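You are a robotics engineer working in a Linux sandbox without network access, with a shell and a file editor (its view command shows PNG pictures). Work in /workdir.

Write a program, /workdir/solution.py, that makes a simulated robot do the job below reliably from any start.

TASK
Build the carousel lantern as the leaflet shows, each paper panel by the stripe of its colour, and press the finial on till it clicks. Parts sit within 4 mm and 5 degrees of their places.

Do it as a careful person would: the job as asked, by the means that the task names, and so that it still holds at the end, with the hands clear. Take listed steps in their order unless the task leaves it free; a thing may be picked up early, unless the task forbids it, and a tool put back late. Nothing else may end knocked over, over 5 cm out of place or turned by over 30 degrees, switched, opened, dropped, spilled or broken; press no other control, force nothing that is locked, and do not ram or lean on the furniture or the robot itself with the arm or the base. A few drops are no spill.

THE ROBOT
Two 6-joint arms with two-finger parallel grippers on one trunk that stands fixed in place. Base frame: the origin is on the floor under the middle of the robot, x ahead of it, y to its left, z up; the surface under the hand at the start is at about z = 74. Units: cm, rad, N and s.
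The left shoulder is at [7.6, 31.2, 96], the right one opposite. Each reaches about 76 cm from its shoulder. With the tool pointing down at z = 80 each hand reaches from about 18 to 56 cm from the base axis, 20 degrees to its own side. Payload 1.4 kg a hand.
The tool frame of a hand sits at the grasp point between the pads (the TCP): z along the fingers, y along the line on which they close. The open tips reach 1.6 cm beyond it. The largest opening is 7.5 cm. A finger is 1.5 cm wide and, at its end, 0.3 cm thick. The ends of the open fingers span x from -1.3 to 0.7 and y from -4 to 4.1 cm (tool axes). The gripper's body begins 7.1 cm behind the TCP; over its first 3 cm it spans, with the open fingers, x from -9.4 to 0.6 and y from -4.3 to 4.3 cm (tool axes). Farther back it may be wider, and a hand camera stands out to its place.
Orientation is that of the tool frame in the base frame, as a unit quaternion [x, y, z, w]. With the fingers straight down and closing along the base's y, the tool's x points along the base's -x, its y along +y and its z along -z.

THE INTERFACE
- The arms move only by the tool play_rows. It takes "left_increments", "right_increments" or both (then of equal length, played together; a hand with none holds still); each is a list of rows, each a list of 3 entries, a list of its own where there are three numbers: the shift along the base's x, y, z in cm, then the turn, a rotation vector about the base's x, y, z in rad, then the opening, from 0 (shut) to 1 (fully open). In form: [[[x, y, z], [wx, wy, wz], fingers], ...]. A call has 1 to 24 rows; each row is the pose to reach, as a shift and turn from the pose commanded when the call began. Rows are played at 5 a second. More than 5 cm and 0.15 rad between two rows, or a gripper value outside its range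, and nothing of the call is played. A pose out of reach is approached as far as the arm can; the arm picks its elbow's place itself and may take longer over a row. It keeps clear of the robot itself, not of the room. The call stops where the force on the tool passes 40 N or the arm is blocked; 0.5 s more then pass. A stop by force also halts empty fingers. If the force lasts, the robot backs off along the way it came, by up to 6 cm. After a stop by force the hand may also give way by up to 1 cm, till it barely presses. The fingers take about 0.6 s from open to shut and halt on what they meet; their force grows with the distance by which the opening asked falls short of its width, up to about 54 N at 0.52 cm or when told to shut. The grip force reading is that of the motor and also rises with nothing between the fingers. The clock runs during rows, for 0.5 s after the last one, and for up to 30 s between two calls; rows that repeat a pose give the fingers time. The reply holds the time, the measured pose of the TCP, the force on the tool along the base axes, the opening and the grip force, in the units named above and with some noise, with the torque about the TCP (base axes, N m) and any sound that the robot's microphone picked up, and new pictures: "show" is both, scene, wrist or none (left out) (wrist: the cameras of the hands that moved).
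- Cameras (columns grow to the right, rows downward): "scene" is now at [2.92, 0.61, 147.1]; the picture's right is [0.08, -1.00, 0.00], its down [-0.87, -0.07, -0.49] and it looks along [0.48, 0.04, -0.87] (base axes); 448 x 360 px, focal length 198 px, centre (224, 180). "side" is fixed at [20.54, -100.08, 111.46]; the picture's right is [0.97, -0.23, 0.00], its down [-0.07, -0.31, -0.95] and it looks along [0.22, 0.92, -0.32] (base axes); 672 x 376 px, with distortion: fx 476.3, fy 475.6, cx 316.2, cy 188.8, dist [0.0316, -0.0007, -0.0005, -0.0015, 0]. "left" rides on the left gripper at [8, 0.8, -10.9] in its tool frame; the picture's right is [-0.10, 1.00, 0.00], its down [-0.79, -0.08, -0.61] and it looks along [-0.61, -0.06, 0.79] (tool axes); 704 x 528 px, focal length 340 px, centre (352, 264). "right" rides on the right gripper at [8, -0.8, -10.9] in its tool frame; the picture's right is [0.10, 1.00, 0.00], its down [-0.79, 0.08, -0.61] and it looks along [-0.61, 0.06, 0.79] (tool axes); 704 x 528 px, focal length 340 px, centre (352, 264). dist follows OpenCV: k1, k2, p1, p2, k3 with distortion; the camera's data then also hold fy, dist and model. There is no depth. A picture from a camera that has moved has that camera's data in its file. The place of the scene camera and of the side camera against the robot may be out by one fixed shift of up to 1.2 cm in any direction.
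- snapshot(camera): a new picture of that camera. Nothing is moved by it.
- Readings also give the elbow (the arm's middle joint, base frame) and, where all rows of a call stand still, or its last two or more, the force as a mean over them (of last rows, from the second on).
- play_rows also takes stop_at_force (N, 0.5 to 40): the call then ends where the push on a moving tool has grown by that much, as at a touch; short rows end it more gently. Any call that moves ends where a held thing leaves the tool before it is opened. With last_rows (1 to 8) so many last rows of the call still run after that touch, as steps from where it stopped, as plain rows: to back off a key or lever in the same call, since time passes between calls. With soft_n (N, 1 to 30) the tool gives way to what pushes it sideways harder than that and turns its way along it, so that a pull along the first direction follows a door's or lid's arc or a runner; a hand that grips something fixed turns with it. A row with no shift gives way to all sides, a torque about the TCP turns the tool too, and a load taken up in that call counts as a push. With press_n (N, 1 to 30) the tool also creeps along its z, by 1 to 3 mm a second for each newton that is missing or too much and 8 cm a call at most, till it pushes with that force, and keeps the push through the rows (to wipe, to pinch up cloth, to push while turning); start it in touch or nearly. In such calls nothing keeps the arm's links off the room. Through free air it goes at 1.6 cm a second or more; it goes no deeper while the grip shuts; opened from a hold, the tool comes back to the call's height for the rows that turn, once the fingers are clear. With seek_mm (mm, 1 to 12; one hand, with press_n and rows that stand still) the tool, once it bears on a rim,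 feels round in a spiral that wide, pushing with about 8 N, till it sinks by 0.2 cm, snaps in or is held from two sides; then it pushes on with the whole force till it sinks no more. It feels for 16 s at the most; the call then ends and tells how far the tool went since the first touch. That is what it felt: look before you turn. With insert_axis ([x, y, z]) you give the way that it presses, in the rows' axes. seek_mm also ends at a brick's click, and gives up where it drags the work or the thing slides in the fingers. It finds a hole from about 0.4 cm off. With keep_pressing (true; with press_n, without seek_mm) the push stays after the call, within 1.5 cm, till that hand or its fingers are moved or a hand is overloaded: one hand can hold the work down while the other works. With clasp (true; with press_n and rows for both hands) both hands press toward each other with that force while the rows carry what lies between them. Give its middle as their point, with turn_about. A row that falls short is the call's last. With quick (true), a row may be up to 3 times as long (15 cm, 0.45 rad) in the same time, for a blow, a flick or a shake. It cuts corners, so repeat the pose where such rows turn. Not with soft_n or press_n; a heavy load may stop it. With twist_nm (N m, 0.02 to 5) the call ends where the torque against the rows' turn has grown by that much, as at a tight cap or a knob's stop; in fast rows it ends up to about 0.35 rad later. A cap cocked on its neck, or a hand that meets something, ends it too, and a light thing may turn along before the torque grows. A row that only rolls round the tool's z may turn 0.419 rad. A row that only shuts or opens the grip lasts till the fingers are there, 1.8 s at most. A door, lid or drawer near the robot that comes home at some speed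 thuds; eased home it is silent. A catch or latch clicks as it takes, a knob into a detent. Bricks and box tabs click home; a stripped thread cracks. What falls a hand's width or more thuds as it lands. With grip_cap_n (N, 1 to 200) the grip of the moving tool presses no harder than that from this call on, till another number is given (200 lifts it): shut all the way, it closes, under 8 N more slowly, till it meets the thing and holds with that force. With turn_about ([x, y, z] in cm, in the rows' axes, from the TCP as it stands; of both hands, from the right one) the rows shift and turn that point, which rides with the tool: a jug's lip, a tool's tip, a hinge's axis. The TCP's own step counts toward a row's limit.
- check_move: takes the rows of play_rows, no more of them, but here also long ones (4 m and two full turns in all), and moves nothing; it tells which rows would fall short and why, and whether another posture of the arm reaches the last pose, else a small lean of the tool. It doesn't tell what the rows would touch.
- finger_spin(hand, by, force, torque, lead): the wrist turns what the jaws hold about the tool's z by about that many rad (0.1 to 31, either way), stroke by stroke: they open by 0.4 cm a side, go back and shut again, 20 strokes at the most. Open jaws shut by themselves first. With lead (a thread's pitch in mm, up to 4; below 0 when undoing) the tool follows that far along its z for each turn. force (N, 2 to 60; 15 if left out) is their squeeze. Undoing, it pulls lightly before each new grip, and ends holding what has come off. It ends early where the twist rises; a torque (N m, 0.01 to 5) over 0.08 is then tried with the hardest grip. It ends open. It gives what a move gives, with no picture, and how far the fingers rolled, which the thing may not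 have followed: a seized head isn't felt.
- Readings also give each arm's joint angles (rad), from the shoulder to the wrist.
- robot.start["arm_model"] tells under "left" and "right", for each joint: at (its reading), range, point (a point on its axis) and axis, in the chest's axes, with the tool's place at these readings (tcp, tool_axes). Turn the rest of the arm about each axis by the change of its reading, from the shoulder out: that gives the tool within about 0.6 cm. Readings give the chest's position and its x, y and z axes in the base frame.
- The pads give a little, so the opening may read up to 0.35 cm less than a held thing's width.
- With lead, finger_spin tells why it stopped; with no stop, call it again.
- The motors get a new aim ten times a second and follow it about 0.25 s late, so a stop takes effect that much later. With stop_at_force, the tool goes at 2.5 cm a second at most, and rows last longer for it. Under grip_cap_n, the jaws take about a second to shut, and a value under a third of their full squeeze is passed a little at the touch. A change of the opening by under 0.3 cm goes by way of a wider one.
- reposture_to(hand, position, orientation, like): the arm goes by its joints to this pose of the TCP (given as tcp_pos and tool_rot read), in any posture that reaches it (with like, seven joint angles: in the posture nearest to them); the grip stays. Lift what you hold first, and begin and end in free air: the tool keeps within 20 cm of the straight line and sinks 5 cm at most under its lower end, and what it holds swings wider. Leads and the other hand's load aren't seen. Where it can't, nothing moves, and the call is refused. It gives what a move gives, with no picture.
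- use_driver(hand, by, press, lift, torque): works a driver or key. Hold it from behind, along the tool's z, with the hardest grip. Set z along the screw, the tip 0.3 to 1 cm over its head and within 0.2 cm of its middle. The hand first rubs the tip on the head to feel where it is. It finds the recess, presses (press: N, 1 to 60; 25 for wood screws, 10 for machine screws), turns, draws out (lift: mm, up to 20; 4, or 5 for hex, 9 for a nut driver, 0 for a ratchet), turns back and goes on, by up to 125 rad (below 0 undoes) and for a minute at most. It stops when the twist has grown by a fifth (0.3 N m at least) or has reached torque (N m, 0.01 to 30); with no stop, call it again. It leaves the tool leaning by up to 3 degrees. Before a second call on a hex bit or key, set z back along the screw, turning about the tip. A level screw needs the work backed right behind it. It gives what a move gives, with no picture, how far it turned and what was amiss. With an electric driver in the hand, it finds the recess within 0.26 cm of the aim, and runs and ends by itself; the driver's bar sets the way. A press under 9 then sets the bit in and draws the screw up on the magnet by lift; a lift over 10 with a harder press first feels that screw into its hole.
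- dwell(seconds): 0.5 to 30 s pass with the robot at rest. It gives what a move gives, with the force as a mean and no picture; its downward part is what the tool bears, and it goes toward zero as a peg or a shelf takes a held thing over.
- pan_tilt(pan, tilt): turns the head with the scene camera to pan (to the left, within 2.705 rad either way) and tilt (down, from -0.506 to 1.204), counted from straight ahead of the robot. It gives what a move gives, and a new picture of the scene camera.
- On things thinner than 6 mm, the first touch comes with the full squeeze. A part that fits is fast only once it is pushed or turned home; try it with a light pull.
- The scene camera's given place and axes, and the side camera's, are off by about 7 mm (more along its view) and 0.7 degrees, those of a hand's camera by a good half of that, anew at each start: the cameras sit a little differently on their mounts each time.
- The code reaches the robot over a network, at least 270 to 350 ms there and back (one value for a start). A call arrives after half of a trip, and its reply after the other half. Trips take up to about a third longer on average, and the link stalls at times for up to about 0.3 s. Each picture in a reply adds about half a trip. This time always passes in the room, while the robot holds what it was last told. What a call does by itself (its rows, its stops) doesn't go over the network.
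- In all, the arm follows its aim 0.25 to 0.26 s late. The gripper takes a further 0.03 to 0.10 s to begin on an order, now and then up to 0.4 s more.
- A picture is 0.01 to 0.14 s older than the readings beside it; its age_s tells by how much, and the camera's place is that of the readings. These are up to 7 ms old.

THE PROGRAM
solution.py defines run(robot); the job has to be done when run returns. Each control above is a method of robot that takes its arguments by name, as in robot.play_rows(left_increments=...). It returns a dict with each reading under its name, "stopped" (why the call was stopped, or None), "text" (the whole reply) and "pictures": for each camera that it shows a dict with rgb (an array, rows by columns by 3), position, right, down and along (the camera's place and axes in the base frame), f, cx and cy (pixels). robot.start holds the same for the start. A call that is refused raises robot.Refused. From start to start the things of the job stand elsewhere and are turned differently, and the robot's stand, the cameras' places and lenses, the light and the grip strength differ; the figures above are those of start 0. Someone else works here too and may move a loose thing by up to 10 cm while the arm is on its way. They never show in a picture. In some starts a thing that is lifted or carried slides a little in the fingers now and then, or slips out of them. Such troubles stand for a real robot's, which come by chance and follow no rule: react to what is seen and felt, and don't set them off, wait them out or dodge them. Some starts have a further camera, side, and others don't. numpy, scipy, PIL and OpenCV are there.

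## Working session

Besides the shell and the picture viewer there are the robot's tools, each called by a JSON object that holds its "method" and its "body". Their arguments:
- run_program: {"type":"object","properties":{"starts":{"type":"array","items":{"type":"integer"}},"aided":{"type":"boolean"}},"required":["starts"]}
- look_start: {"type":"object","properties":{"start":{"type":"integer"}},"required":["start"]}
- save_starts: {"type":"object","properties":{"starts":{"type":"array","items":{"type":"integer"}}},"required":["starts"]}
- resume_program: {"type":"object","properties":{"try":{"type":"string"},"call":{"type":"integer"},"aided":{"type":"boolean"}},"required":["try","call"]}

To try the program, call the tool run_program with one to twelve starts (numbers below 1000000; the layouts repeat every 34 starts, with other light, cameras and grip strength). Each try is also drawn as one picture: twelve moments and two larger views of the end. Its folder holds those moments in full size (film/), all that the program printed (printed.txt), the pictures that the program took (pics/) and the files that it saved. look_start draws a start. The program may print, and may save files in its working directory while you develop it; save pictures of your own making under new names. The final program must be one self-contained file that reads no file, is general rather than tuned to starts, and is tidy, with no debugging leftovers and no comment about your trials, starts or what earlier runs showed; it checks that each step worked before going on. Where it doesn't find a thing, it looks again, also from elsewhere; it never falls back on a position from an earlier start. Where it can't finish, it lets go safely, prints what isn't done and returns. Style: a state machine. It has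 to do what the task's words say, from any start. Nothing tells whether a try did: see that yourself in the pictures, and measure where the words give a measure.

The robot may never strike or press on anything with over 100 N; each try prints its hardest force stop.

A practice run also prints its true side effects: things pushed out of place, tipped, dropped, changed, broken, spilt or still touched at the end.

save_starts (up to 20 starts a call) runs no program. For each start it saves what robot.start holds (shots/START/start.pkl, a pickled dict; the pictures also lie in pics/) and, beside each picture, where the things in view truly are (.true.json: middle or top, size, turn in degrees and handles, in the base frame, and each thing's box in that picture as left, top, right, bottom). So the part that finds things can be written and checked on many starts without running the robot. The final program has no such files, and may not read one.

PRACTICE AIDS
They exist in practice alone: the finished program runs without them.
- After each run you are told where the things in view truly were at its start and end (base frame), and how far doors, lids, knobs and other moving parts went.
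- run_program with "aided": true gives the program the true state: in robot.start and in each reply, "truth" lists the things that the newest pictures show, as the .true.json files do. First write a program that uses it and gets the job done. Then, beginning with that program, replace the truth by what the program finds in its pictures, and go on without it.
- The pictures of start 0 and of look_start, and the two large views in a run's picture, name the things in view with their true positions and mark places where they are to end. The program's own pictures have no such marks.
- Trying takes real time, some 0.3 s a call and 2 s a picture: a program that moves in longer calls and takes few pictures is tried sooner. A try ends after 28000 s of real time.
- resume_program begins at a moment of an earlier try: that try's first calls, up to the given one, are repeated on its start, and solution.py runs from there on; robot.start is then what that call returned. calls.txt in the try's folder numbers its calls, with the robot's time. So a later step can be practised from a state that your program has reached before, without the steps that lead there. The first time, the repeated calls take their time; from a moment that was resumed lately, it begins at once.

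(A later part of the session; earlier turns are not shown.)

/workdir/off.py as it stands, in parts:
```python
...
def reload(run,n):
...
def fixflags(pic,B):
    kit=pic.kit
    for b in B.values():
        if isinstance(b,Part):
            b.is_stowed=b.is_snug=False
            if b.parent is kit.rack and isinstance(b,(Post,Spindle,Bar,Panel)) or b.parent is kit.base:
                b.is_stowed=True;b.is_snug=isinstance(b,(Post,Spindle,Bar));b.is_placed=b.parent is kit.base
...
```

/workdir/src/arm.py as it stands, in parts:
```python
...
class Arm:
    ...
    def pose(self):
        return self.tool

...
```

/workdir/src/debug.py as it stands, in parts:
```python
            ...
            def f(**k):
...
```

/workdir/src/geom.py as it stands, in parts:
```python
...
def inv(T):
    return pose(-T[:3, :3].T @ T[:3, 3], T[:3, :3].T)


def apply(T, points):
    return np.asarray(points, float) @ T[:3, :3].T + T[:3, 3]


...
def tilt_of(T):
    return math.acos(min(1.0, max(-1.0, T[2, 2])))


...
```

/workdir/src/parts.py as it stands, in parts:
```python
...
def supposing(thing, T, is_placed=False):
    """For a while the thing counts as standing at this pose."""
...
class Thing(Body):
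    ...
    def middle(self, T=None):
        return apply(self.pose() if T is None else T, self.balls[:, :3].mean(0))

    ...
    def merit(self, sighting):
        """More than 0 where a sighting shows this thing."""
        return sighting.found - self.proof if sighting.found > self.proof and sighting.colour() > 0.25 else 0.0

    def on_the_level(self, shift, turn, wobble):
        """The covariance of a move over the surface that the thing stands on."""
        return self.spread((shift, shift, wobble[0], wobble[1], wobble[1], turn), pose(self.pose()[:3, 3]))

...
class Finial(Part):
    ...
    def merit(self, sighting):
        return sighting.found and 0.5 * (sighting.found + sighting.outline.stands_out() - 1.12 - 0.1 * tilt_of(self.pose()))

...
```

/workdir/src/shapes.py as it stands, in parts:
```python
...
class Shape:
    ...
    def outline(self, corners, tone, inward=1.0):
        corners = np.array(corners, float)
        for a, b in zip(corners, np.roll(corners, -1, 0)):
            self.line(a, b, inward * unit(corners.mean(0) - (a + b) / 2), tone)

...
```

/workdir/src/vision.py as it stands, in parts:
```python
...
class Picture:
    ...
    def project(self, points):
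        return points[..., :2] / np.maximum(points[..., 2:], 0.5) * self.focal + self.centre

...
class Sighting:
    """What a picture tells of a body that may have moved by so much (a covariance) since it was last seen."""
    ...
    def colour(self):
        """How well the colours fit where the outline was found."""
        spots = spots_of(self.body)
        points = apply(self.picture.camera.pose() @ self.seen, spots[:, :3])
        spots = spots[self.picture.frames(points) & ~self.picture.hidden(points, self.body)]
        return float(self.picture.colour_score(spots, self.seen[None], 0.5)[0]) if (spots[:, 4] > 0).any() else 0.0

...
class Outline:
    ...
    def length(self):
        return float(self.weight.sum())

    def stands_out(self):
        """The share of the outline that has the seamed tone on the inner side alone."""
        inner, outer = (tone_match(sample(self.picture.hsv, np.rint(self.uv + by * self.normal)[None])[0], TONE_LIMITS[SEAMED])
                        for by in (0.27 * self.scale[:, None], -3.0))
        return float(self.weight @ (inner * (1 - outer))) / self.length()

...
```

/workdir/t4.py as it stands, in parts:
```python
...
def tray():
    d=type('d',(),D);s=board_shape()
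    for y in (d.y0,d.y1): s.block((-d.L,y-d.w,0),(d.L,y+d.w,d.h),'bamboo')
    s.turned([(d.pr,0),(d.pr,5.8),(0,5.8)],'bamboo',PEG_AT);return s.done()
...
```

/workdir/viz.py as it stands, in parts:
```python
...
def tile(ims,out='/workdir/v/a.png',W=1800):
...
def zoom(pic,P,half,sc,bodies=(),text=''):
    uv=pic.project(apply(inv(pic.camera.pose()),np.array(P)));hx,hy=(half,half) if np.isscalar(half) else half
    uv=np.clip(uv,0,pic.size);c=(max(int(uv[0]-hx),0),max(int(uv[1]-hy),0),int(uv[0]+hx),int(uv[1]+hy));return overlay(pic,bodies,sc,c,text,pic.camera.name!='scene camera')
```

```bash
cd /workdir && sed -n '28,52p;136,158p;1700,1716p' runs/019_start39/log.txt | cut -c1-200; cat sh.py; cat off.py; cat src/vision.py
```

```text
  25     see rack 0.71 chi 0 len 326 sh 0.11 far 1.0 mm[1.5 0.8 0.2] deg[0.0 0.0 -0.2]
  25     see tray 0.71 chi 2 len 809 sh 0.57 far 2.2 mm[1.2 2.1 -0.5] deg[0.1 -0.1 0.6]
  25     guess tea light 1 []
  25     guess tea light 2 []
  25     guess carousel [(0.47, 54.0, -24.0), (0.3, 47.0, -6.0), (0.26, 51.0, -25.0)]
  25     guess carousel [(0.48, 55.0, -27.0), (0.27, 52.0, -28.0)]
  25       try [ 55.  -27.   78.4] 0.00 0.77 0.15
  25       try [ 54.  -24.   80.6] 0.00 0.84 0.22
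  25     FOUND carousel 0.84 -0.22 True mm[540.9 -242.1 802.7] deg[0.5 -1.6 0.0]
  25     see top frame 0.98 chi 0 len 149 sh 0.22 far 0.2 mm[-0.3 0.1 0.4] deg[-0.0 -0.1 -0.1]
  25     guess finial [(0.58, 31.0, -21.0), (0.39, 58.0, -37.0), (0.35, 53.0, -13.0)]
  25     guess finial [(0.59, 31.0, -22.0), (0.37, 56.0, -33.0), (0.26, 51.0, -13.0)]
  25       try [ 31.4 -20.5  75.4] 90.00 0.74 0.19
  25     FOUND finial 0.74 -0.10 False mm[315.8 -205.8 754.0] deg[74.7 65.6 -74.7]
  25   path left 2 gap 3.16 from 3.41
  31   PIC 3 left call 13
  31     see base 0.90 chi 0 len 2069 sh 0.97 far 1.5 mm[-1.3 -1.9 0.4] deg[-0.0 -0.3 -0.0]
  31     see tray 0.75 chi 0 len 330 sh 0.45 far 0.4 mm[-0.2 0.1 -0.0] deg[0.0 0.0 -0.0]
  31     guess tea light 1 [(0.41, 43.0, -58.0)]
  31     guess tea light 2 [(0.41, 43.0, -58.0)]
  31     see carousel 0.85 chi 2 len 143 sh 1.00 far 1.9 mm[-4.0 6.5 4.5] deg[-0.1 0.9 1.2]
  31     see top frame 0.88 chi 1 len 311 sh 0.86 far 0.8 mm[-0.0 -0.2 -0.6] deg[0.4 -0.1 0.1]
  31     guess finial [(0.62, 31.0, -24.0), (0.33, 33.0, -17.0), (0.27, 30.0, -27.0), (0.26, 49.0, -14.0)]
  31     guess finial [(0.48, 31.0, -22.0), (0.32, 33.0, -19.0)]
  31     MISS finial 0.22 chi 0 len 78 sh 1.00 far 0.5 
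  86 == FIND tea light 1 cpu 23.18
  86 find finial [ 31.2 -22.1  75.4]
  86   path right 2 gap 5.13 from 3.78
  92   PIC 11 right call 41
  92     see base 0.88 chi 0 len 888 sh 0.46 far 1.8 mm[-4.1 2.9 -2.1] deg[-0.2 0.1 0.2]
  92     see rack 0.75 chi 3 len 773 sh 0.23 far 1.5 mm[-1.7 -0.8 0.3] deg[-0.0 0.0 0.2]
  92     see tray 0.69 chi 25 len 386 sh 0.17 far 2.3 mm[-0.2 -2.8 1.4] deg[-0.1 0.1 0.1]
  92     see tea light 1 0.62 chi 0 len 79 sh 1.00 far 0.2 mm[0.0 0.0 0.0] deg[0.0 0.0 0.0]
  92     guess finial [(0.58, 31.0, -20.0)]
  92     guess finial [(0.58, 31.0, -22.0)]
  92       try [ 31.4 -22.2  74. ] 0.00 0.61 0.08
  92     FOUND finial 0.61 -0.08 False mm[312.3 -217.5 740.0] deg[0.0 0.0 5.8]
  92   path right 2 gap 4.60 from 4.59
 101   PIC 12 right call 44
 101     see base 0.87 chi 1 len 941 sh 0.52 far 2.1 mm[-4.1 3.1 -0.7] deg[-0.0 0.1 0.1]
 101     see tray 0.72 chi 26 len 624 sh 0.23 far 2.1 mm[-0.3 1.3 0.6] deg[-0.1 -0.1 -0.1]
 101     see carousel 0.94 chi 1 len 75 sh 0.23 far 0.5 mm[0.1 0.1 0.1] deg[-0.1 0.0 0.0]
 101     see top frame 0.96 chi 3 len 105 sh 0.05 far 0.6 mm[-0.4 0.0 -0.2] deg[0.0 -0.0 0.1]
 101     guess finial [(0.42, 30.0, -21.0)]
 101     guess finial [(0.46, 31.0, -22.0)]
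 101     MISS finial 0.38 chi 6 len 188 sh 1.00 far 1.6 
 101   path left 3 gap 4.75 from 1.77
 107   path right 2 gap 4.28 from 4.32
1535 find finial [ 41.  -24.   76.5]
1535   path right 2 gap 3.88 from 3.25
1540   PIC 374 right call 895
1540     see base 0.75 chi 0 len 461 sh 0.45 far 1.0 mm[-1.6 0.3 -0.4] deg[0.0 0.2 0.1]
1540     see tray 0.93 chi 2 len 824 sh 0.30 far 1.3 mm[0.3 0.3 0.4] deg[-0.0 -0.0 0.1]
1540     guess finial [(0.68, 31.0, -23.0)]
1540     guess finial [(0.64, 31.0, -22.0)]
1540       try [ 31.4 -22.2  74. ] 0.00 0.64 0.10
1540     FOUND finial 0.64 -0.10 False mm[311.5 -218.4 740.0] deg[0.0 0.0 0.6]
1540   path right 2 gap 4.53 from 3.88
1548   PIC 375 right call 898
1548     see base 0.83 chi 0 len 1071 sh 0.38 far 0.9 mm[-0.3 0.2 0.2] deg[-0.0 -0.1 0.1]
1548     see tray 0.79 chi 3 len 1023 sh 0.50 far 1.0 mm[-0.7 -0.4 0.1] deg[0.0 -0.0 -0.1]
1548     guess finial []
1548     guess finial [(0.45, 31.0, -22.0)]
1548     MISS finial 0.37 chi 1 len 189 sh 1.00 far 0.5 
1548 find finial [71.   0.  75.7]
# python sh.py run names(comma) n n n ... -> /tmp/o.png
exec(open('off.py').read())
log=lambda *a:None
run=sys.argv[1];names=[n for n in sys.argv[2].split(',') if n];ims=[shot(run,int(n),names,sc=float(os.environ.get('SC',.85))) for n in sys.argv[3:]]
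h=max(i.shape[0] for i in ims);w=max(i.shape[1] for i in ims);ims=[np.pad(i,((0,h-i.shape[0]),(0,w-i.shape[1]),(0,0))) for i in ims]
c=int(os.environ.get('C',2))
while len(ims)%c: ims.append(0*ims[0])
cv2.imwrite('/tmp/o.png',np.vstack([np.hstack(ims[k:k+c]) for k in range(0,len(ims),c)]))
# offline helpers: load the modules, rebuild a logged state, overlay drawing
import pickle,json,glob,sys,time,os,zlib
os.chdir('/workdir')
MODS="geom kin shapes world vision arm plan parts".split()+[m for m in "choice skills job truth".split() if os.path.exists(f"/workdir/src/{m}.py")]
for _m in MODS: exec(compile(open(f'/workdir/src/{_m}.py').read(),f'/workdir/src/{_m}.py','exec'))
exec(open('/workdir/src/debug.py').read().replace("open('log.txt','a')","sys.stdout"))
exec(open('/workdir/viz.py').read())
np.set_printoptions(precision=3,suppress=True,linewidth=170)
class Stub:
    def __init__(s,start): s.start=start
    def snapshot(s,camera): return {'pictures':{camera:s.pic},'text':''}
START0=pickle.load(open('/workdir/shots/0/start.pkl','rb'))
def rundir(run): return run if '/' in run else glob.glob('/workdir/runs/*%s_start%s'%tuple(run.split('_')))[0]
def picfile(run,n,cam):
    ns=[int(l.split()[2]) for l in open(run+'/log.txt') if ' PIC ' in l and l.split()[3]==cam]
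    fs=sorted(glob.glob(f'{run}/pics/*_{cam}.png'),key=lambda f:int(f.split('/')[-1].split('_')[0]))[1+(cam=='scene'):]
    return fs[ns.index(n)]
def reload(run,n):
    run=rundir(run);d=pickle.loads(zlib.decompress(open(f'{run}/p{n:03d}.pkl','rb').read()));st=d['state']
    rig=Rig(Stub(START0));w=rig.world;kit=Kit(rig)
    B={b.name:b for b in w.nodes if isinstance(b,Body)};B.update({a.hand:a for a in rig.arms})
    for name,par,loc,slot in st['bodies']:
        assert B[name].slots.start==slot;B[name].parent=B.get(par);B[name].local=loc
    for a,s in zip(rig.arms,st['arms']):
        for k,v in s.items(): setattr(a,k,v)
        a.held=B.get(s['held']);a.refresh()
    rig.robot.pic=dict(d['data'],rgb=d['rgb'] if d.get('rgb') is not None else cv2.imread(picfile(run,n,d['cam']))[:,:,::-1])
    pic=rig.look_from_above() if d['cam']=='scene' else rig.look(B[d['cam']])
    w.covariance=np.zeros((STATE_SIZE,STATE_SIZE));k=len(st['P']);w.covariance[:k,:k]=st['P'];pic.truth=d['truth'];pic.kit=kit;return pic,B
def fixflags(pic,B):
    kit=pic.kit
    for b in B.values():
        if isinstance(b,Part):
            b.is_stowed=b.is_snug=False
            if b.parent is kit.rack and isinstance(b,(Post,Spindle,Bar,Panel)) or b.parent is kit.base:
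                b.is_stowed=True;b.is_snug=isinstance(b,(Post,Spindle,Bar));b.is_placed=b.parent is kit.base
def shot(run,n,names,sc=.85,crop=None,loc=False):
    pic,B=reload(run,n);fixflags(pic,B)
    bs=[B[k] for k in names]
    if loc: [pic.locate(b) for b in bs]
    return overlay(pic,bs,sc,crop,f'{run} {n}')


# ---------------------------------------------------------------- pictures

def tone_match(hsv, tone):
    """How well (0 to 1) colours fit tones, given as rows of TONE_TABLE."""
    off = np.abs((hsv[..., 0] - tone[..., 0] + 180.0) % 360.0 - 180.0)
    fit = np.minimum((tone[..., 1] - off) / 6.0,
                     np.minimum(hsv[..., 1] - tone[..., 2], hsv[..., 2] - tone[..., 4]) / 0.1)
    fit = np.minimum(fit, np.minimum(tone[..., 3] - hsv[..., 1], tone[..., 5] - hsv[..., 2]) / 0.1)
    return np.clip(fit + 0.5, 0.0, 1.0)


def open_ended(table):
    table = table.copy()
    table[:, [2, 4]] -= table[:, [2, 4]] <= 0.0
    table[:, [3, 5]] += table[:, [3, 5]] >= 1.0
    return table


TONE_LIMITS = open_ended(TONE_TABLE)
LEAST_OUTLINE, SEARCH_REACH = 45.0, 40.0      # pixels
SURPRISE = 25.0                               # the misfit beyond which a thing counts as moved
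FAIR_FIT, GOOD_FIT, FINE_FIT = 0.4, 0.62, 0.72      # shares of an outline that lie on edges of the picture
SEAMED = TONE_NAMES.index("gold")             # an edge with this tone on both sides is only a seam
NEAREST = 6.5                                 # nearer edges are not used


def sample(image, uv, border=0.0):
    uv = uv.astype(np.float32)
    return cv2.remap(image, uv[..., 0], uv[..., 1], cv2.INTER_LINEAR, borderValue=border)


def camera_pose(data):
    axes = np.array([data["right"], data["down"], data["along"]], float).T
    return pose(data["position"], Rotation.from_matrix(axes).as_matrix())


class Picture:
    """A picture, and the finding and measuring of things in it."""

    def __init__(self, world, camera, data, grey_part):
        self.world, self.camera = world, camera
        self.focal, self.centre = data["f"], np.array([data["cx"] - 0.5, data["cy"] - 0.5])
        rgb = np.asarray(data["rgb"], np.float32) / 255.0
        self.size = np.array(rgb.shape[1::-1])
        grey = self.project(apply(inv(camera.pose()), grey_part))
        cast = np.median(sample(rgb, np.clip(grey, 1, self.size - 2)[None])[0], 0) + 0.02
        burnt = np.clip((rgb.min(2, keepdims=True) - 0.85) / 0.1, 0.0, 1.0)
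        self.rgb = rgb * (burnt + (1 - burnt) * np.clip(cast[1] / cast, 0.87, 1.15) ** 0.8).astype(np.float32)
        self.hsv = cv2.cvtColor(self.rgb, cv2.COLOR_RGB2HSV)
        self.maps = {}

    def project(self, points):
        return points[..., :2] / np.maximum(points[..., 2:], 0.5) * self.focal + self.centre

    def inside(self, uv, border=4):
        return ((uv > border) & (uv < self.size - 1 - border)).all(-1)

    def tone_map(self, tone, blur):
        key = (tone, round(blur, 1))
        if key not in self.maps:
            if (tone, 0) not in self.maps:
                self.maps[tone, 0] = tone_match(self.hsv, TONE_LIMITS[tone])
            self.maps[key] = cv2.GaussianBlur(self.maps[tone, 0], (0, 0), max(blur, 0.3))
        return self.maps[key]

    def hidden(self, points, body):
        """Which of these points the arms hide, or things other than this body and its riders."""
        eye = self.camera.pose()[:3, 3]
        others = Solids([(b.shape, b.pose()) for b in self.world.things() if not b.rides_on(body) and b not in body.floors])
        balls = np.vstack([arm.balls() for arm in self.world.arms])
        balls = balls[np.linalg.norm(balls[:, :3] - eye, axis=1) > balls[:, 3] + 2.5]
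        return others.hide(points, eye, 0.04) | balls_hide(balls, points, eye, 0.15)

    def frames(self, points):
        seen = apply(inv(self.camera.pose()), points)
        return self.inside(self.project(seen), 10) & (seen[:, 2] > 6.0)

    def overlooks(self, points):
        """Which of these points are near enough, and seen steeply enough, to tell a small part there."""
        rays = self.camera.pose()[:3, 3] - points
        length = np.linalg.norm(rays, axis=-1)
        return (length < 46.0) & (rays[..., 2] > 0.42 * length)

    # ---- the search by colour

    def colour_score(self, spots, poses, blur):
        """For many poses of a body in the camera's frame: how well its spots' colours fit (up to 1)."""
        score = np.zeros(len(poses))
        for k in range(0, len(poses), 10000):
            some = poses[k:k + 10000].astype(np.float32)
            uv = self.project(spots[:, :3].astype(np.float32) @ some[:, :3, :3].transpose(0, 2, 1) + some[:, None, :3, 3])
            for tone in np.unique(spots[:, 3]).astype(int):
                alike = spots[:, 3] == tone
                score[k:k + 10000] += sample(self.tone_map(tone, blur), uv[:, alike], 0.1) @ spots[alike, 4]
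        return score / np.maximum(spots[:, 4], 0.0).sum()

    def likeliest(self, body, poses, step, is_possible, count=4):
        """The few possible poses, some steps apart, at which the colours fit best and the body would be in sight."""
        seen, spots = inv(self.camera.pose()) @ poses, spots_of(body)
        own = spots[spots[:, 4] > 0, :3]
        middles = seen[:, :3, :3] @ own.mean(0) + seen[:, :3, 3]
        framed = self.inside(self.project(middles)) & (middles[:, 2] > 6.0)
        if not framed.any():
            return []
        poses, middles, found = poses[framed], middles[framed], []
        score = self.colour_score(spots, seen[framed], min(0.3 * step * self.focal / np.median(middles[:, 2]), 5.0))
        for _ in range(60):
            k = score.argmax()
            if len(found) == count or score[k] < 0.25:
                break
            is_fit = is_possible(poses[k]) and self.hidden(apply(poses[k], own), body).mean() < 0.7
            found += [(float(score[k]), poses[k])] * bool(is_fit)
            score[np.linalg.norm(middles - middles[k], axis=1) < 2.0 * is_fit + 1.1 * step] = 0.0
        return found

    def colour_fit(self, spots, seen, doubt):
        """The best fit by colour near a pose in the camera's frame, and its score."""
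        root = np.linalg.cholesky(doubt)
        g = np.eye(3)[:2] @ seen[:3, :3] * self.focal / max(seen[2, 3], 5.0)
        rows = np.vstack([np.hstack([np.tile(v, (len(spots), 1)), np.cross(spots[:, :3], v)]) for v in g]) @ root
        spread = rows.T @ rows / len(rows)
        width = max(math.sqrt(np.trace(spread)) / 2, 1.0)
        tries = RANDOM.normal(size=(1500, 6)) * 1.3
        while True:
            twists = tries @ root.T
            poses = np.tile(np.eye(4), (len(tries), 1, 1))
            poses[:, :3, :3] = Rotation.from_rotvec(twists[:, 3:]).as_matrix()
            poses[:, :3, 3] = twists[:, :3] + np.cross(twists[:, 3:], twists[:, :3]) / 2
            poses = seen @ poses
            score = self.colour_score(spots, poses, min(width / 2, 6.0) if width > 1.0 else 0.5)
            order = np.argsort(0.004 * np.square(tries).sum(1) - score)
            if width <= 1.0:
                return poses[order[0]], float(score[order[0]])
            width /= 1.4
            jitter = np.linalg.cholesky(np.linalg.inv(4 * np.eye(6) + 3 * spread / width ** 2))
            tries = np.repeat(tries[order[:25]], 24, 0) + RANDOM.normal(size=(600, 6)) @ jitter.T

    # ---- the measuring by edges

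    def outline(self, body, seen):
        """The edge points of a body and its snug riders that are in sight when it has this pose in the camera's frame."""
        eye, family, edges = inv(seen)[:3, 3], body.family(), []
        for k, (member, T) in enumerate(family):
            if member is body or member.is_snug:
                own = member.shape.edges(apply(inv(T), eye))
                edges.append(np.hstack([apply(T, own[:, :3]), own[:, 3:6] @ T[:3, :3].T, own[:, 6:9] @ T[:3, :3].T,
                                        own[:, 9:] + [0, 300 * k]]))
        edges = np.vstack(edges)
        edges = edges[~Solids([(member.shape, T) for member, T in family]).hide(edges[:, :3], eye, -0.015)]
        points, whole = apply(seen, edges[:, :3]), np.linalg.norm(edges[:, 3:6], axis=1).sum()
        edges = edges[self.inside(self.project(points)) & (np.linalg.norm(points, axis=1) > NEAREST) & (points[:, 2] > 3.0)]
        edges = edges[~self.hidden(apply(self.camera.pose() @ seen, edges[:, :3]), body)]
        return Outline(self, edges, seen, np.linalg.norm(edges[:, 3:6], axis=1).sum() / max(whole, 1e-6))

    def fit(self, body, prior, doubt):
        """The body's pose in the camera's frame by its edges, with the outline there; None if it is out of sight."""
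        seen, search = prior, doubt
        outline = self.outline(body, seen)
        if outline.length() < LEAST_OUTLINE:
            return None
        if outline.spread(search) > SEARCH_REACH / 3:
            spots = spots_of(body)
            spots = spots[~self.hidden(apply(self.camera.pose() @ prior, spots[:, :3]), body)]
            if np.maximum(spots[:, 4], 0.0).sum() > 3.0:
                seen = self.colour_fit(spots, seen, doubt)[0]
                search = np.linalg.inv(np.linalg.inv(doubt) + outline.stiffness() / 3.0 ** 2)
                outline = self.outline(body, seen)
        for _ in range(2):
            if outline.length() >= LEAST_OUTLINE and outline.spread(search) > 1.0:
                seen = seen @ screw(outline.best_shift(search, SEARCH_REACH))
                search = np.linalg.inv(np.linalg.inv(search) + outline.stiffness() / 1.0 ** 2)
                outline = self.outline(body, seen)
        if outline.length() < LEAST_OUTLINE:
            return None
        firmness = np.linalg.inv(doubt)
        for width in (1.6, 1.2, 0.9, 0.7):
            information, pull, _ = outline.match(width)
            seen = seen @ screw(np.linalg.solve(information + firmness, pull + firmness @ unscrew(inv(seen) @ prior)))
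            outline = Outline(self, outline.edges, seen, outline.share)
        return seen, outline

    def locate(self, body):
        """Measures a body where it is thought to be, give or take its leeway, and updates the world with it.

        Gives True if it is there, False if it is not, and None where too little of it is in sight.
        """
        near, far = body.leeway()
        sighting = Sighting(self, body, near)
        if sighting.seen is None:
            return None
        if sighting.is_telling and (sighting.found < GOOD_FIT or sighting.has_moved):
            wider = Sighting(self, body, near + far)
            better = 1.1 if wider.far < 4.5 else 2.0
            if wider.is_telling and wider.found > FINE_FIT and wider.matched > better * sighting.matched:
                sighting = wider
        self.last = (sighting.found, sighting.surprise, sighting.matched / max(sighting.found, 0.01), sighting.share, sighting.far)  #D
        if not sighting.is_telling and (sighting.has_moved or sighting.found < GOOD_FIT):
            return None
        if sighting.found < (GOOD_FIT if sighting.has_moved else FAIR_FIT):
            return False
        sighting.take_in(sighting.has_moved)
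        return True


def spots_of(body):
    """The coloured spots of a body and its riders."""
    return np.vstack([np.hstack([apply(T, member.shape.spots[:, :3]), member.shape.spots[:, 3:]])
                      for member, T in body.family()])


class Sighting:
    """What a picture tells of a body that may have moved by so much (a covariance) since it was last seen."""

    def __init__(self, picture, body, leeway):
        self.picture, self.body, self.leeway = picture, body, leeway
        self.seen, self.found, self.far, self.is_telling = None, 0.0, 0.0, False
        prior = inv(picture.camera.pose()) @ body.pose()
        doubt = body.world.doubt(picture.camera, body)
        fit = picture.fit(body, prior, doubt + leeway)
        if fit is not None:
            self.seen, outline = fit
            self.outline = outline
            information, pull, self.found = outline.match(0.7)
            self.information, self.pull = body.trust * information, body.trust * pull
            told = self.information @ unscrew(inv(prior) @ self.seen) + self.pull
            step = np.linalg.solve(self.information + np.linalg.inv(doubt + leeway), told)
            surprise = told @ (step - np.linalg.solve(self.information + np.linalg.inv(doubt), told))
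            self.has_moved, self.matched = surprise > SURPRISE, self.found * outline.length()
            self.far = math.sqrt(step @ np.linalg.solve(doubt + leeway, step))      # in standard deviations
            self.is_telling = outline.length() > LEAST_OUTLINE * (1.5 if outline.share > 0.3 else 11.0)
            self.surprise, self.share = surprise, outline.share  #D

    def colour(self):
        """How well the colours fit where the outline was found."""
        spots = spots_of(self.body)
        points = apply(self.picture.camera.pose() @ self.seen, spots[:, :3])
        spots = spots[self.picture.frames(points) & ~self.picture.hidden(points, self.body)]
        return float(self.picture.colour_score(spots, self.seen[None], 0.5)[0]) if (spots[:, 4] > 0).any() else 0.0

    def take_in(self, has_moved):
        world, slots = self.body.world, self.body.slots
        if has_moved:
            world.covariance[slots, slots] += self.leeway
        world.measure(self.picture.camera, self.body, self.seen, self.information, self.pull)


class Outline:
    """Edge points as a picture shows them, and how they would move with the body."""

    def __init__(self, picture, edges, seen, share):
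        self.picture, self.edges, self.share = picture, edges, share      # share: how much of the body is in sight
        R, points = seen[:3, :3], apply(seen, edges[:, :3])
        self.uv = picture.project(points)
        along = (picture.project(points + 0.01 * edges[:, 3:6] @ R.T) - self.uv) * 100.0
        self.step = np.linalg.norm(along, axis=1) + 1e-9
        self.along = along / self.step[:, None]
        self.normal = self.along[:, ::-1] * [-1.0, 1.0]
        inward = picture.project(points + 0.01 * edges[:, 6:9] @ R.T) - self.uv
        self.normal *= np.where((inward * self.normal).sum(1) < 0.0, -1.0, 1.0)[:, None]
        tilt = -(self.normal * points[:, :2]).sum(1) / points[:, 2]
        g = np.column_stack([self.normal, tilt]) @ R * (picture.focal / points[:, 2:])
        self.rows = np.hstack([g, np.cross(edges[:, :3], g)])
        self.scale = picture.focal / points[:, 2]
        self.flaw = np.square(0.012 * self.scale)      # the shape's own error, in square pixels
        self.number = np.unique(edges[:, 10], return_inverse=True)[1]
        self.weight = np.minimum(self.step, 5.0) / np.maximum(self.crowd(), 1.0) ** 3

    def crowd(self):
        """More than 1 for points that lie too near to another edge to be told from it."""
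        crowd = np.ones(len(self.uv))
        if len(self.uv):
            i, j = cKDTree(self.uv).query_pairs(5.0, output_type="ndarray").T
            close = ((self.number[i] != self.number[j]) & (np.abs((self.along[i] * self.along[j]).sum(1)) > 0.9)
                     & (np.abs(((self.uv[i] - self.uv[j]) * self.normal[i]).sum(1)) < 2.2))
            crowd[i[close]] = crowd[j[close]] = 2.0
        return crowd

    def length(self):
        return float(self.weight.sum())

    def stands_out(self):
        """The share of the outline that has the seamed tone on the inner side alone."""
        inner, outer = (tone_match(sample(self.picture.hsv, np.rint(self.uv + by * self.normal)[None])[0], TONE_LIMITS[SEAMED])
                        for by in (0.27 * self.scale[:, None], -3.0))
        return float(self.weight @ (inner * (1 - outer))) / self.length()

    def stiffness(self):
        return (self.rows.T * self.weight) @ self.rows / self.length()

    def spread(self, doubt):
        return math.sqrt(np.percentile(((self.rows @ doubt) * self.rows).sum(1), 90))

    def profiles(self, reach, step, some=slice(None)):
        """Across each edge point: offsets, the contrast there, and how much it looks like this edge."""
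        pad = int(round(2.0 / step))
        count = int(math.ceil(reach / step))
        offsets = np.arange(-count - pad, count + pad + 1) * step
        uv = self.uv[some, None] + offsets[:, None] * self.normal[some, None]
        colours = sum(sample(self.picture.rgb, uv + shift * self.along[some, None]) for shift in (-1.2, 0, 1.2)) / 3
        rise = colours[:, pad + 1:len(offsets) - pad + 1] - colours[:, pad - 1:-pad - 1]
        contrast = np.linalg.norm(rise, axis=2) / (2 * step) * self.picture.inside(uv[:, pad:-pad], 1)
        tones = self.edges[some, 9, None].astype(int)
        fits = tone_match(cv2.cvtColor(colours, cv2.COLOR_RGB2HSV), TONE_LIMITS[tones])
        tone = (0.3 + 0.7 * fits[:, 2 * pad:]) * (1.0 - 0.7 * fits[:, :-2 * pad] * (tones == SEAMED))
        peak = contrast >= cv2.dilate(contrast, np.ones((1, 3), np.uint8))
        self.blind = (colours.min((1, 2)) > 0.85) | (colours.max((1, 2)) < 0.07)
        return offsets[pad:-pad], contrast, peak * contrast / (contrast + 0.03) * tone

    def best_shift(self, doubt, reach):
        """The twist within this doubt that lays the outline best on the picture's edges."""
        some = np.unique(np.searchsorted(np.cumsum(self.weight), (np.arange(220) + 0.5) * self.length() / 220))
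        root = np.linalg.cholesky(doubt)
        rows = self.rows[some] @ root
        width = min(self.spread(doubt), reach / 3)
        offsets, _, likeness = self.profiles(3.5 * width + 2.0, 1.0, some)
        likeness = np.square(likeness).astype(np.float32)
        spread = rows.T @ rows / len(rows)
        tries = np.vstack([np.zeros(6), RANDOM.normal(size=(2500, 6)) * 1.2])
        width = max(width / 2.5, 0.8)
        while True:
            span = int(2 * width) + 1
            padded = np.pad(likeness, ((0, 0), (span, span)))
            table = np.max([padded[:, k:k + len(offsets)] * math.exp(-0.5 * ((k - span) / width) ** 2)
                            for k in range(2 * span + 1)], 0)
            at = np.clip(np.rint(tries @ rows.T - offsets[0]).astype(int), 0, len(offsets) - 1)
            score = table[np.arange(len(rows)), at].mean(1) - 0.004 * np.square(tries).sum(1)
            best = tries[np.argsort(-score)[:30]]
            if width <= 0.6:
                return root @ best[0]
            width /= 1.35
            jitter = np.linalg.cholesky(np.linalg.inv(4 * np.eye(6) + 2 * spread / width ** 2))
            tries = np.vstack([best, np.repeat(best, 25, 0) + RANDOM.normal(size=(750, 6)) @ jitter.T])

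    def match(self, width):
        """What the nearest edges in the picture tell of the pose, and the share of points that have one."""
        offsets, contrast, likeness = self.profiles(2.5 * width + 0.5, 0.5)
        at = (likeness * np.exp(-0.5 * (offsets / (1.5 * width)) ** 2))[:, 1:-1].argmax(1) + 1
        k = np.arange(len(at))
        a, b, c = contrast[k, at - 1], contrast[k, at], contrast[k, at + 1]
        self.miss = offsets[at] + np.clip(0.25 * (a - c) / np.minimum(a - 2 * b + c, -1e-6), -0.3, 0.3)
        self.sure = np.clip((likeness[k, at] - 0.1) / 0.3, 0.0, 1.0)
        weight = self.weight * self.sure / (1 + (self.miss / (0.6 * width)) ** 2) ** 2 / (4.0 * (0.35 ** 2 + self.flaw))
        rows = np.column_stack([self.rows, self.miss])
        shared = np.zeros((self.number.max() + 1, 7))
        np.add.at(shared, self.number, rows * weight[:, None])
        common = 0.25 ** 2 + np.bincount(self.number, self.flaw) / np.bincount(self.number)
        total = (rows.T * weight) @ rows - (shared.T / (np.bincount(self.number, weight) + 1 / common)) @ shared
        hits = self.sure * (np.abs(self.miss) < 0.9)
        found = float(self.weight @ hits / (self.weight @ (1 - 0.7 * self.blind * (1 - hits))))
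        return total[:6, :6], total[:6, 6], found
```

```bash
cd /workdir && export OMP_NUM_THREADS=1 OPENBLAS_NUM_THREADS=1 && cat viz.py | head -40; grep -n "def finial_shape" -A22 src/shapes.py; grep -n "TONE" src/shapes.py | head; grep -n "gold" src/shapes.py; cat > t91.py <<'EOF'
exec(open('/workdir/off.py').read())
log=lambda *a:None
ims=[]
for n in (11,12,374,375):
    pic,B=reload('019_39',n)
    uv=pic.project(apply(inv(pic.camera.pose()),np.array([31.2,-22.0,75.5])))
    print(n,uv,pic.camera.pose()[:3,3])
    u,v=uv.astype(int)
    im=np.pad(pic.rgb,((80,80),(80,80),(0,0)))[v:v+160,u:u+160]
    ims.append(cv2.resize((im[:,:,::-1].clip(0,1)*255).astype(np.uint8),None,fx=3,fy=3,interpolation=cv2.INTER_CUBIC))
cv2.imwrite('/tmp/o.png',np.vstack([np.hstack(ims[:2]),np.hstack(ims[2:])]))
EOF
python t91.py
```

```text
def overlay(pic,bodies,sc=2,crop=None,text='',flip=True):
    im=cv2.resize((np.clip(pic.rgb[:,:,::-1],0,1)*255).astype(np.uint8),None,fx=sc,fy=sc,interpolation=cv2.INTER_CUBIC)
    U=[]
    for b in bodies:
        o=pic.outline(b,inv(pic.camera.pose())@b.pose())
        if len(o.uv)==0: continue
        o.match(.7);U.append(o.uv)
        for (u,v),m,s,w,st in zip((o.uv+.5)*sc,o.miss,o.sure,o.weight,o.step):
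            c=(255,255,255) if w<.5*min(st,5) else (255,255,0) if abs(m)<.9 and s>.5 else (255,0,255)
            im[int(v):int(v)+(2 if sc>2 else 1),int(u):int(u)+2]=c
    if isinstance(crop,str):
        if U: U=np.vstack(U);lo=np.maximum(U.min(0)-15,0).astype(int);hi=(U.max(0)+15).astype(int);crop=(*lo,*hi)
        else: crop=None
    if crop is not None: im=im[int(crop[1]*sc):int(crop[3]*sc),int(crop[0]*sc):int(crop[2]*sc)]
    if flip: im=im[::-1,::-1]
    im=np.ascontiguousarray(im);cv2.putText(im,text,(3,12),0,.45,(0,255,255),1)
    return im
def tile(ims,out='/workdir/v/a.png',W=1800):
    rows=[[]];w=0
    for i in ims:
        if i.size==0: continue
        if w+i.shape[1]>W and rows[-1]: rows.append([]);w=0
        rows[-1].append(i);w+=i.shape[1]
    R=[]
    for r in rows:
        H=max(i.shape[0] for i in r);R.append(np.hstack([cv2.copyMakeBorder(i,0,H-i.shape[0],0,2,0) for i in r]))
    W=max(r.shape[1] for r in R);cv2.imwrite(out,np.vstack([cv2.copyMakeBorder(r,0,2,0,W-r.shape[1],0) for r in R]))
def zoom(pic,P,half,sc,bodies=(),text=''):
    uv=pic.project(apply(inv(pic.camera.pose()),np.array(P)));hx,hy=(half,half) if np.isscalar(half) else half
    uv=np.clip(uv,0,pic.size);c=(max(int(uv[0]-hx),0),max(int(uv[1]-hy),0),int(uv[0]+hx),int(uv[1]+hy));return overlay(pic,bodies,sc,c,text,pic.camera.name!='scene camera')
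291:def finial_shape():
292-    s = Shape()
293-    s.turned([(0, 0), (1.0, 0), (1.0, 1.1), (1.39, 1.58), (1.39, 2.47), (0.19, 4.0), (0, 4.0)], "gold")
294-    s.ring(0.19, 4.0, "any")
295-    for radius, z, count in ((0.85, 0.2, 9), (0.85, 0.9, 6), (1.2, 1.7, 9), (1.15, 2.4, 9), (0.6, 3.1, 6), (0.1, 3.75, 3)):
296-        s.halo(radius, z, "gold", count=count)
297-    for radius, z in ((2.4, 0.2), (2.6, 2.0), (1.9, 3.8)):
298-        s.halo(radius, z, "gold", -0.8, 8)
299-    return s.done()
300-
301-
302-def table_shape():
303-    """The table, by the middle of its top, with the wall and the shelf at its left end."""
304-    s = Shape()
305-    s.box((-40, -60, -10), (40, 60, 0))
306-    s.box((-33, 60.5, -10), (60, 70, 80))
307-    s.box((2, 46, 21), (60, 61, 70))
308-    for side in (-1, 1):
309-        s.line((40 * side, -54, 0), (40 * side, 54, 0), (-side, 0, 0), "slate")
310-        s.line((-34, 60 * side, 0), (34, 60 * side, 0), (0, -side, 0), "slate")
311-        for inset, weight in ((2.0, 1.0), (-2.0, -1.0)):
312-            s.patch([side * (40 - inset)], np.linspace(-54, 54, 15), [0], "slate", weight)
313-            s.patch(np.linspace(-34, 34, 15), [side * (60 - inset)], [0], "slate", weight)
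6:TONES = {
21:TONE_NAMES = list(TONES)
22:TONE_TABLE = np.array(list(TONES.values()), np.float32)
49:        marks = np.tile([TONE_NAMES.index(tone), len(self.lines)], (len(points), 1))
84:        self.rounds.append((np.array(profile, float), TONE_NAMES.index(tone), np.array([*at, 0.0])))
91:        self.spots += [[*p, TONE_NAMES.index(tone), weight] for p in points]
13:    "gold": (45, 11, 0.62, 1.0, 0.18, 1.0),
293:    s.turned([(0, 0), (1.0, 0), (1.0, 1.1), (1.39, 1.58), (1.39, 2.47), (0.19, 4.0), (0, 4.0)], "gold")
296:        s.halo(radius, z, "gold", count=count)
298:        s.halo(radius, z, "gold", -0.8, 8)
11 [337.555 162.524] [ 34.652 -35.103  92.423]
12 [332.827 162.133] [ 22.029 -16.149  94.806]
374 [476.357 184.883] [ 40.809 -37.446  94.104]
375 [337.207 156.812] [ 20.975 -19.006  95.046]
```

View /tmp/o.png

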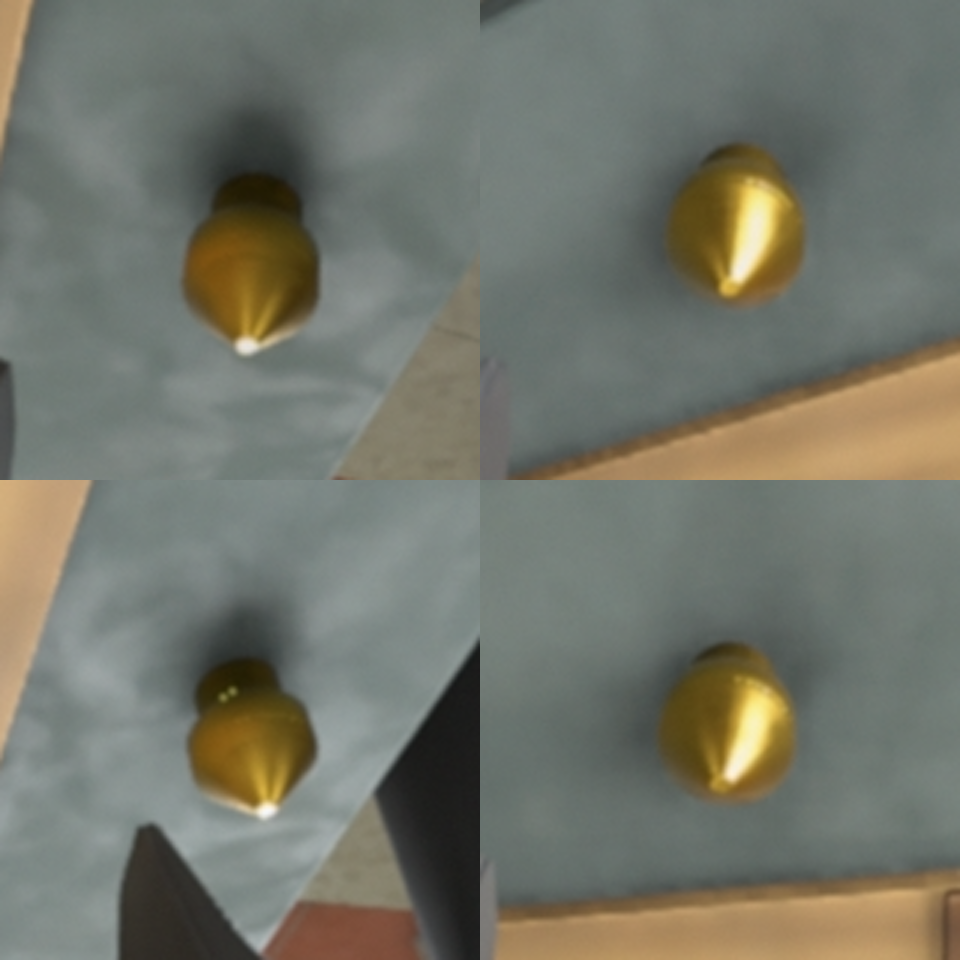

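```bash
cd /workdir && export OMP_NUM_THREADS=1 OPENBLAS_NUM_THREADS=1 && sed -n 1,135p src/shapes.py; cat > t92.py <<'EOF'
exec(open('/workdir/off.py').read())
ims=[]
for n in (11,12,374,375):
    pic,B=reload('019_39',n);fixflags(pic,B);kit=pic.kit;f=kit.finial
    print('---',n,f.local is not None and f.pose()[:3,3])
    T=pose((31.2,-22.0,74.0))
    with supposing(f,T):
        s=Sighting(pic,f,f.on_the_level(.8,.12,f.wobble))
        print(s.found,s.outline.stands_out(),s.outline.length(),f.merit(s),s.colour(),(pic.camera.pose()@s.seen)[:3,3],np.degrees(tilt_of(pic.camera.pose()@s.seen)))
    with supposing(f,pic.camera.pose()@s.seen):
        ims.append(zoom(pic,f.middle(),45,5,[f],str(n)))
    print('base',kit.base.pose()[:3,3],'tray',kit.tray.pose()[:3,3],'table',kit.table.pose()[:3,3])
tile(ims,'/tmp/o.png',950)
EOF
python t92.py
```

```text
# ---------------------------------------------------------------- what the things look like

# Hue and its half width (degrees), then the ranges of saturation and of brightness.
TONES = {
    "any": (0, 360, 0.0, 1.0, 0.0, 1.0),
    "lacquer": (3, 16, 0.33, 1.0, 0.10, 0.70),
    "red": (358, 13, 0.45, 1.0, 0.52, 1.0),
    "green": (132, 28, 0.33, 1.0, 0.20, 1.0),
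    "blue": (222, 18, 0.42, 1.0, 0.25, 1.0),
    "yellow": (49, 9, 0.58, 1.0, 0.55, 1.0),
    "gold": (45, 11, 0.62, 1.0, 0.18, 1.0),
    "brass": (45, 9, 0.53, 1.0, 0.4, 1.0),
    "sheen": (4, 18, 0.08, 1.0, 0.10, 0.95),
    "bamboo": (41, 14, 0.16, 0.72, 0.25, 1.0),
    "white": (0, 360, 0.0, 0.14, 0.88, 1.0),
    "paper": (0, 360, 0.0, 0.16, 0.58, 1.0),
    "slate": (150, 72, 0.0, 0.33, 0.15, 0.62),
}
TONE_NAMES = list(TONES)
TONE_TABLE = np.array(list(TONES.values()), np.float32)
EDGE_STEP, FINE_STEP = 0.22, 0.14


class Shape:
    """Solids that block and hide, edges to measure, and coloured spots to search by."""

    def __init__(self):
        self.turn = np.eye(3)
        self.solids, self.lines, self.rounds, self.spots = [], [], [], []

    def quarters(self):
        """What is added in the loop over this is repeated on all four sides."""
        for k in range(4):
            self.turn = rot_z(k * QUARTER).round()
            yield k
        self.turn = np.eye(3)

    def box(self, low, high, is_round=False):
        low, high = np.array(low, float), np.array(high, float)
        self.solids.append([*self.turn @ (low + high) / 2, *abs(self.turn @ (high - low)) / 2, is_round])

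    def drum(self, radius, bottom, top, at=(0, 0)):
        self.box((at[0] - radius, at[1] - radius, bottom), (at[0] + radius, at[1] + radius, top), True)

    def edge(self, points, tangents, inward, tone):
        columns = [np.broadcast_to(v, points.shape) @ self.turn.T for v in (points, tangents, inward)]
        marks = np.tile([TONE_NAMES.index(tone), len(self.lines)], (len(points), 1))
        self.lines.append(np.hstack(columns + [marks]))

    def line(self, a, b, inward, tone):
        a, b = np.array(a, float), np.array(b, float)
        count = max(1, min(40, int((np.linalg.norm(b - a) - 0.2) / EDGE_STEP)))
        shares = (np.arange(count)[:, None] + 1.0) / (count + 1.0)
        self.edge(a + shares * (b - a), (b - a) / (count + 1.0), np.array(inward, float), tone)

    def ring(self, radius, z, tone, at=(0, 0), inward=1.0, rise=0.0):
        count = max(10, min(72, int(2 * math.pi * radius / EDGE_STEP)))
        turns = np.arange(count) * 2 * math.pi / count
        out = np.stack([np.cos(turns), np.sin(turns), 0 * turns], 1)
        self.edge(radius * out + [*at, z], np.cross(UP, out) * 2 * math.pi * radius / count,
                  rise * UP - inward * out, tone)

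    def outline(self, corners, tone, inward=1.0):
        corners = np.array(corners, float)
        for a, b in zip(corners, np.roll(corners, -1, 0)):
            self.line(a, b, inward * unit(corners.mean(0) - (a + b) / 2), tone)

    def square(self, x0, x1, y0, y1, z, tone, inward=1.0):
        self.outline([(x0, y0, z), (x1, y0, z), (x1, y1, z), (x0, y1, z)], tone, inward)

    def block(self, low, high, tone):
        self.box(low, high)
        ends = np.array([low, high], float)
        for axis in range(3):
            for i, j in itertools.product((0, 1), repeat=2):
                a = ends[np.roll([0, i, j], axis), [0, 1, 2]]
                b = ends[np.roll([1, i, j], axis), [0, 1, 2]]
                self.line(a, b, np.sign(ends.mean(0) - (a + b) / 2), tone)

    def turned(self, profile, tone, at=(0, 0)):
        """A round piece, by the (radius, z) corners of its profile from below."""
        self.rounds.append((np.array(profile, float), TONE_NAMES.index(tone), np.array([*at, 0.0])))
        for (r0, z0), (r1, z1) in zip(profile, profile[1:]):
            if z1 > z0:
                self.drum(min(r0, r1), z0, z1, at)

    def patch(self, xs, ys, zs, tone, weight=1.0):
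        points = np.array(list(itertools.product(xs, ys, zs)), float) @ self.turn.T
        self.spots += [[*p, TONE_NAMES.index(tone), weight] for p in points]

    def halo(self, radius, z, tone, weight=1.0, count=10):
        for turn in np.arange(count) * 2 * math.pi / count:
            self.patch([radius * math.cos(turn)], [radius * math.sin(turn)], [z], tone, weight)

    def done(self):
        self.solids = np.array(self.solids, float)
        self.spots = np.array(self.spots, float).reshape(-1, 5)
        self.lines = np.vstack(self.lines) if self.lines else np.zeros((0, 11))
        return self

    def edges(self, eye):
        """Rows of point, tangent, inward, tone and edge number, with the round pieces' outlines."""
        rows = [self.lines]
        number = self.lines[-1, 10] if len(self.lines) else 0
        for profile, tone, at in self.rounds:
            for side in (-1, 1):
                number += 1
                for part in silhouette(profile, eye - at, side):
                    rows.append(np.hstack([part[:, :3] + at, part[:, 3:], np.tile([tone, number], (len(part), 1))]))
        return np.vstack(rows)


def silhouette(profile, eye, side):
    """The lines and arcs where one side of a round piece turns away from the eye: point, tangent, inward."""
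    bearing, apart = math.atan2(eye[1], eye[0]), max(math.hypot(eye[0], eye[1]), 1e-6)
    rise = np.diff(profile, axis=0)
    cosines = (profile[:-1, 0] + rise[:, 0] * (eye[2] - profile[:-1, 1]) / np.maximum(rise[:, 1], 1e-9)) / apart
    limits = np.arccos(np.clip(cosines, -1.0, 1.0))
    normals = rise[:, ::-1] * [1.0, -1.0] / np.linalg.norm(rise, axis=1)[:, None]
    for k, (radius, z) in enumerate(profile[:-1]):
        if abs(cosines[k]) < 0.95:
            out = rot_z(bearing + side * limits[k])[:, 0]
            count = max(1, int(np.linalg.norm(rise[k]) / FINE_STEP))
            step = (rise[k, 0] * out + rise[k, 1] * UP) / count
            points = radius * out + z * UP + (np.arange(count)[:, None] + 0.5) * step
            yield np.hstack([points, np.tile([*step, *-out], (count, 1))])
        count = int(abs(limits[k] - limits[k - 1]) * radius / FINE_STEP + 0.5)
        if k > 0 and count and normals[k] @ rise[k - 1] > 0:
            step = (limits[k] - limits[k - 1]) / count
            turns = bearing + side * (limits[k - 1] + (np.arange(count) + 0.5) * step)
            out = np.stack([np.cos(turns), np.sin(turns), 0 * turns], 1)
            normal = normals[k] + normals[k - 1]
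            yield np.hstack([radius * out + z * UP, np.cross(UP, out) * radius * step,
--- 11 [ 31.386 -20.516  75.4  ]
0.6029189928112165 0.7055830104023233 181.30989027633584 0.09425100160676991 0.751066216249906 [ 30.834 -21.583  73.821] 0.21528808290038695
base [49.354 -2.118 76.797] tray [ 48.51  -34.083  74.8  ] table [66.174 -1.279 74.   ]
--- 12 [ 31.229 -21.746  73.998]
0.4417467313430715 0.5356442617127488 191.0728402583713 -0.07130450347208989 0.6621335714982186 [ 30.947 -21.587  73.959] 0.18453766671259197
base [49.372 -2.213 76.799] tray [ 48.494 -34.203  74.798] table [66.19  -1.425 74.   ]
--- 374 False
0.6520149023293739 0.6930597279577012 161.75407703985337 0.11253731514353749 0.6879826694739417 [ 31.001 -21.754  73.97 ] 0.15958336633802797
base [47.287 -1.928 76.806] tray [ 48.392 -34.033  74.799] table [66.136 -1.444 74.   ]
--- 375 [ 31.147 -21.841  73.998]
0.4146467013827783 0.5671163895486279 188.7670196411689 -0.06911845453429699 0.5671701228476157 [ 31.161 -21.863  73.993] 0.0868401439510826
base [47.299 -1.967 76.802] tray [ 48.415 -34.05   74.8  ] table [66.152 -1.459 74.   ]
```

View /tmp/o.png

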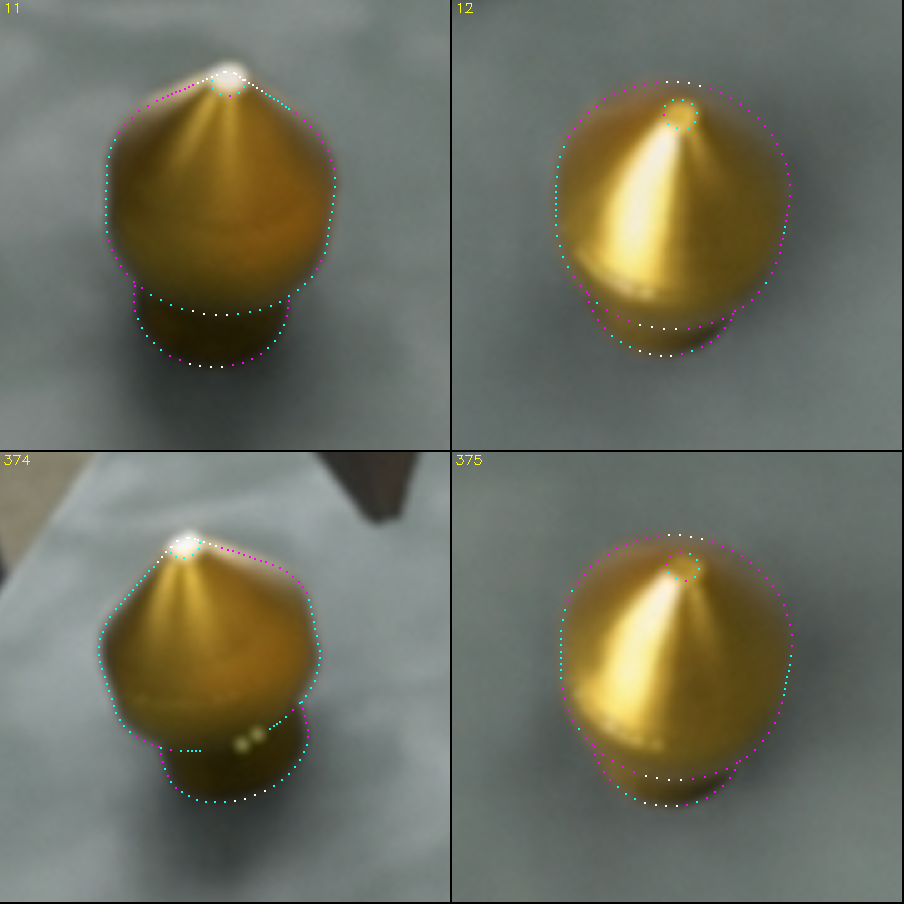

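```bash
cd /workdir && grep -l "stands_out\|finial" t*.py | xargs ls -lt | head -20; ls runs | awk -F_ '{print $1}' | uniq -c; ls runs/019_start39 | grep -v pkl; df -h /workdir | tail -1
```

```text
-rw-r--r-- 1 agent agent  709 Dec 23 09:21 t92.py
-rw-r--r-- 1 agent agent  992 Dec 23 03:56 t54.py
-rw-r--r-- 1 agent agent  927 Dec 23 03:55 t53.py
-rw-r--r-- 1 agent agent  635 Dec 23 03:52 t52.py
-rw-r--r-- 1 agent agent  869 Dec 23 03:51 t51.py
-rw-r--r-- 1 agent agent 1049 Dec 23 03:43 t50.py
-rw-r--r-- 1 agent agent  602 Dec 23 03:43 t49.py
-rw-r--r-- 1 agent agent  772 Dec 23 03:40 t48.py
-rw-r--r-- 1 agent agent  866 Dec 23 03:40 t47.py
-rw-r--r-- 1 agent agent 1123 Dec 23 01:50 t41.py
-rw-r--r-- 1 agent agent  579 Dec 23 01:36 t39.py
-rw-r--r-- 1 agent agent  970 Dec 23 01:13 t34.py
-rw-r--r-- 1 agent agent 1262 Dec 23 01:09 t32.py
-rw-r--r-- 1 agent agent 1225 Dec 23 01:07 t31.py
-rw-r--r-- 1 agent agent 2301 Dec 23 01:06 t30.py
-rw-r--r-- 1 agent agent  914 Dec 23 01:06 t29.py
-rw-r--r-- 1 agent agent  646 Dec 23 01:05 t28.py
-rw-r--r-- 1 agent agent  534 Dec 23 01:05 t27.py
-rw-r--r-- 1 agent agent 2122 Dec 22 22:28 t19.py
-rw-r--r-- 1 agent agent 1568 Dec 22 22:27 t22.py
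      1 003
      1 004
      3 005
      1 006
      1 007
      2 008
      1 009
      6 010
      3 011
     12 012
      2 013
     12 014
     12 015
     12 016
     12 017
     12 019
calls.txt
film
film.png
log.txt
pics
printed.txt
solution.py
/dev/vda        252G   19G   63G  23% /
```

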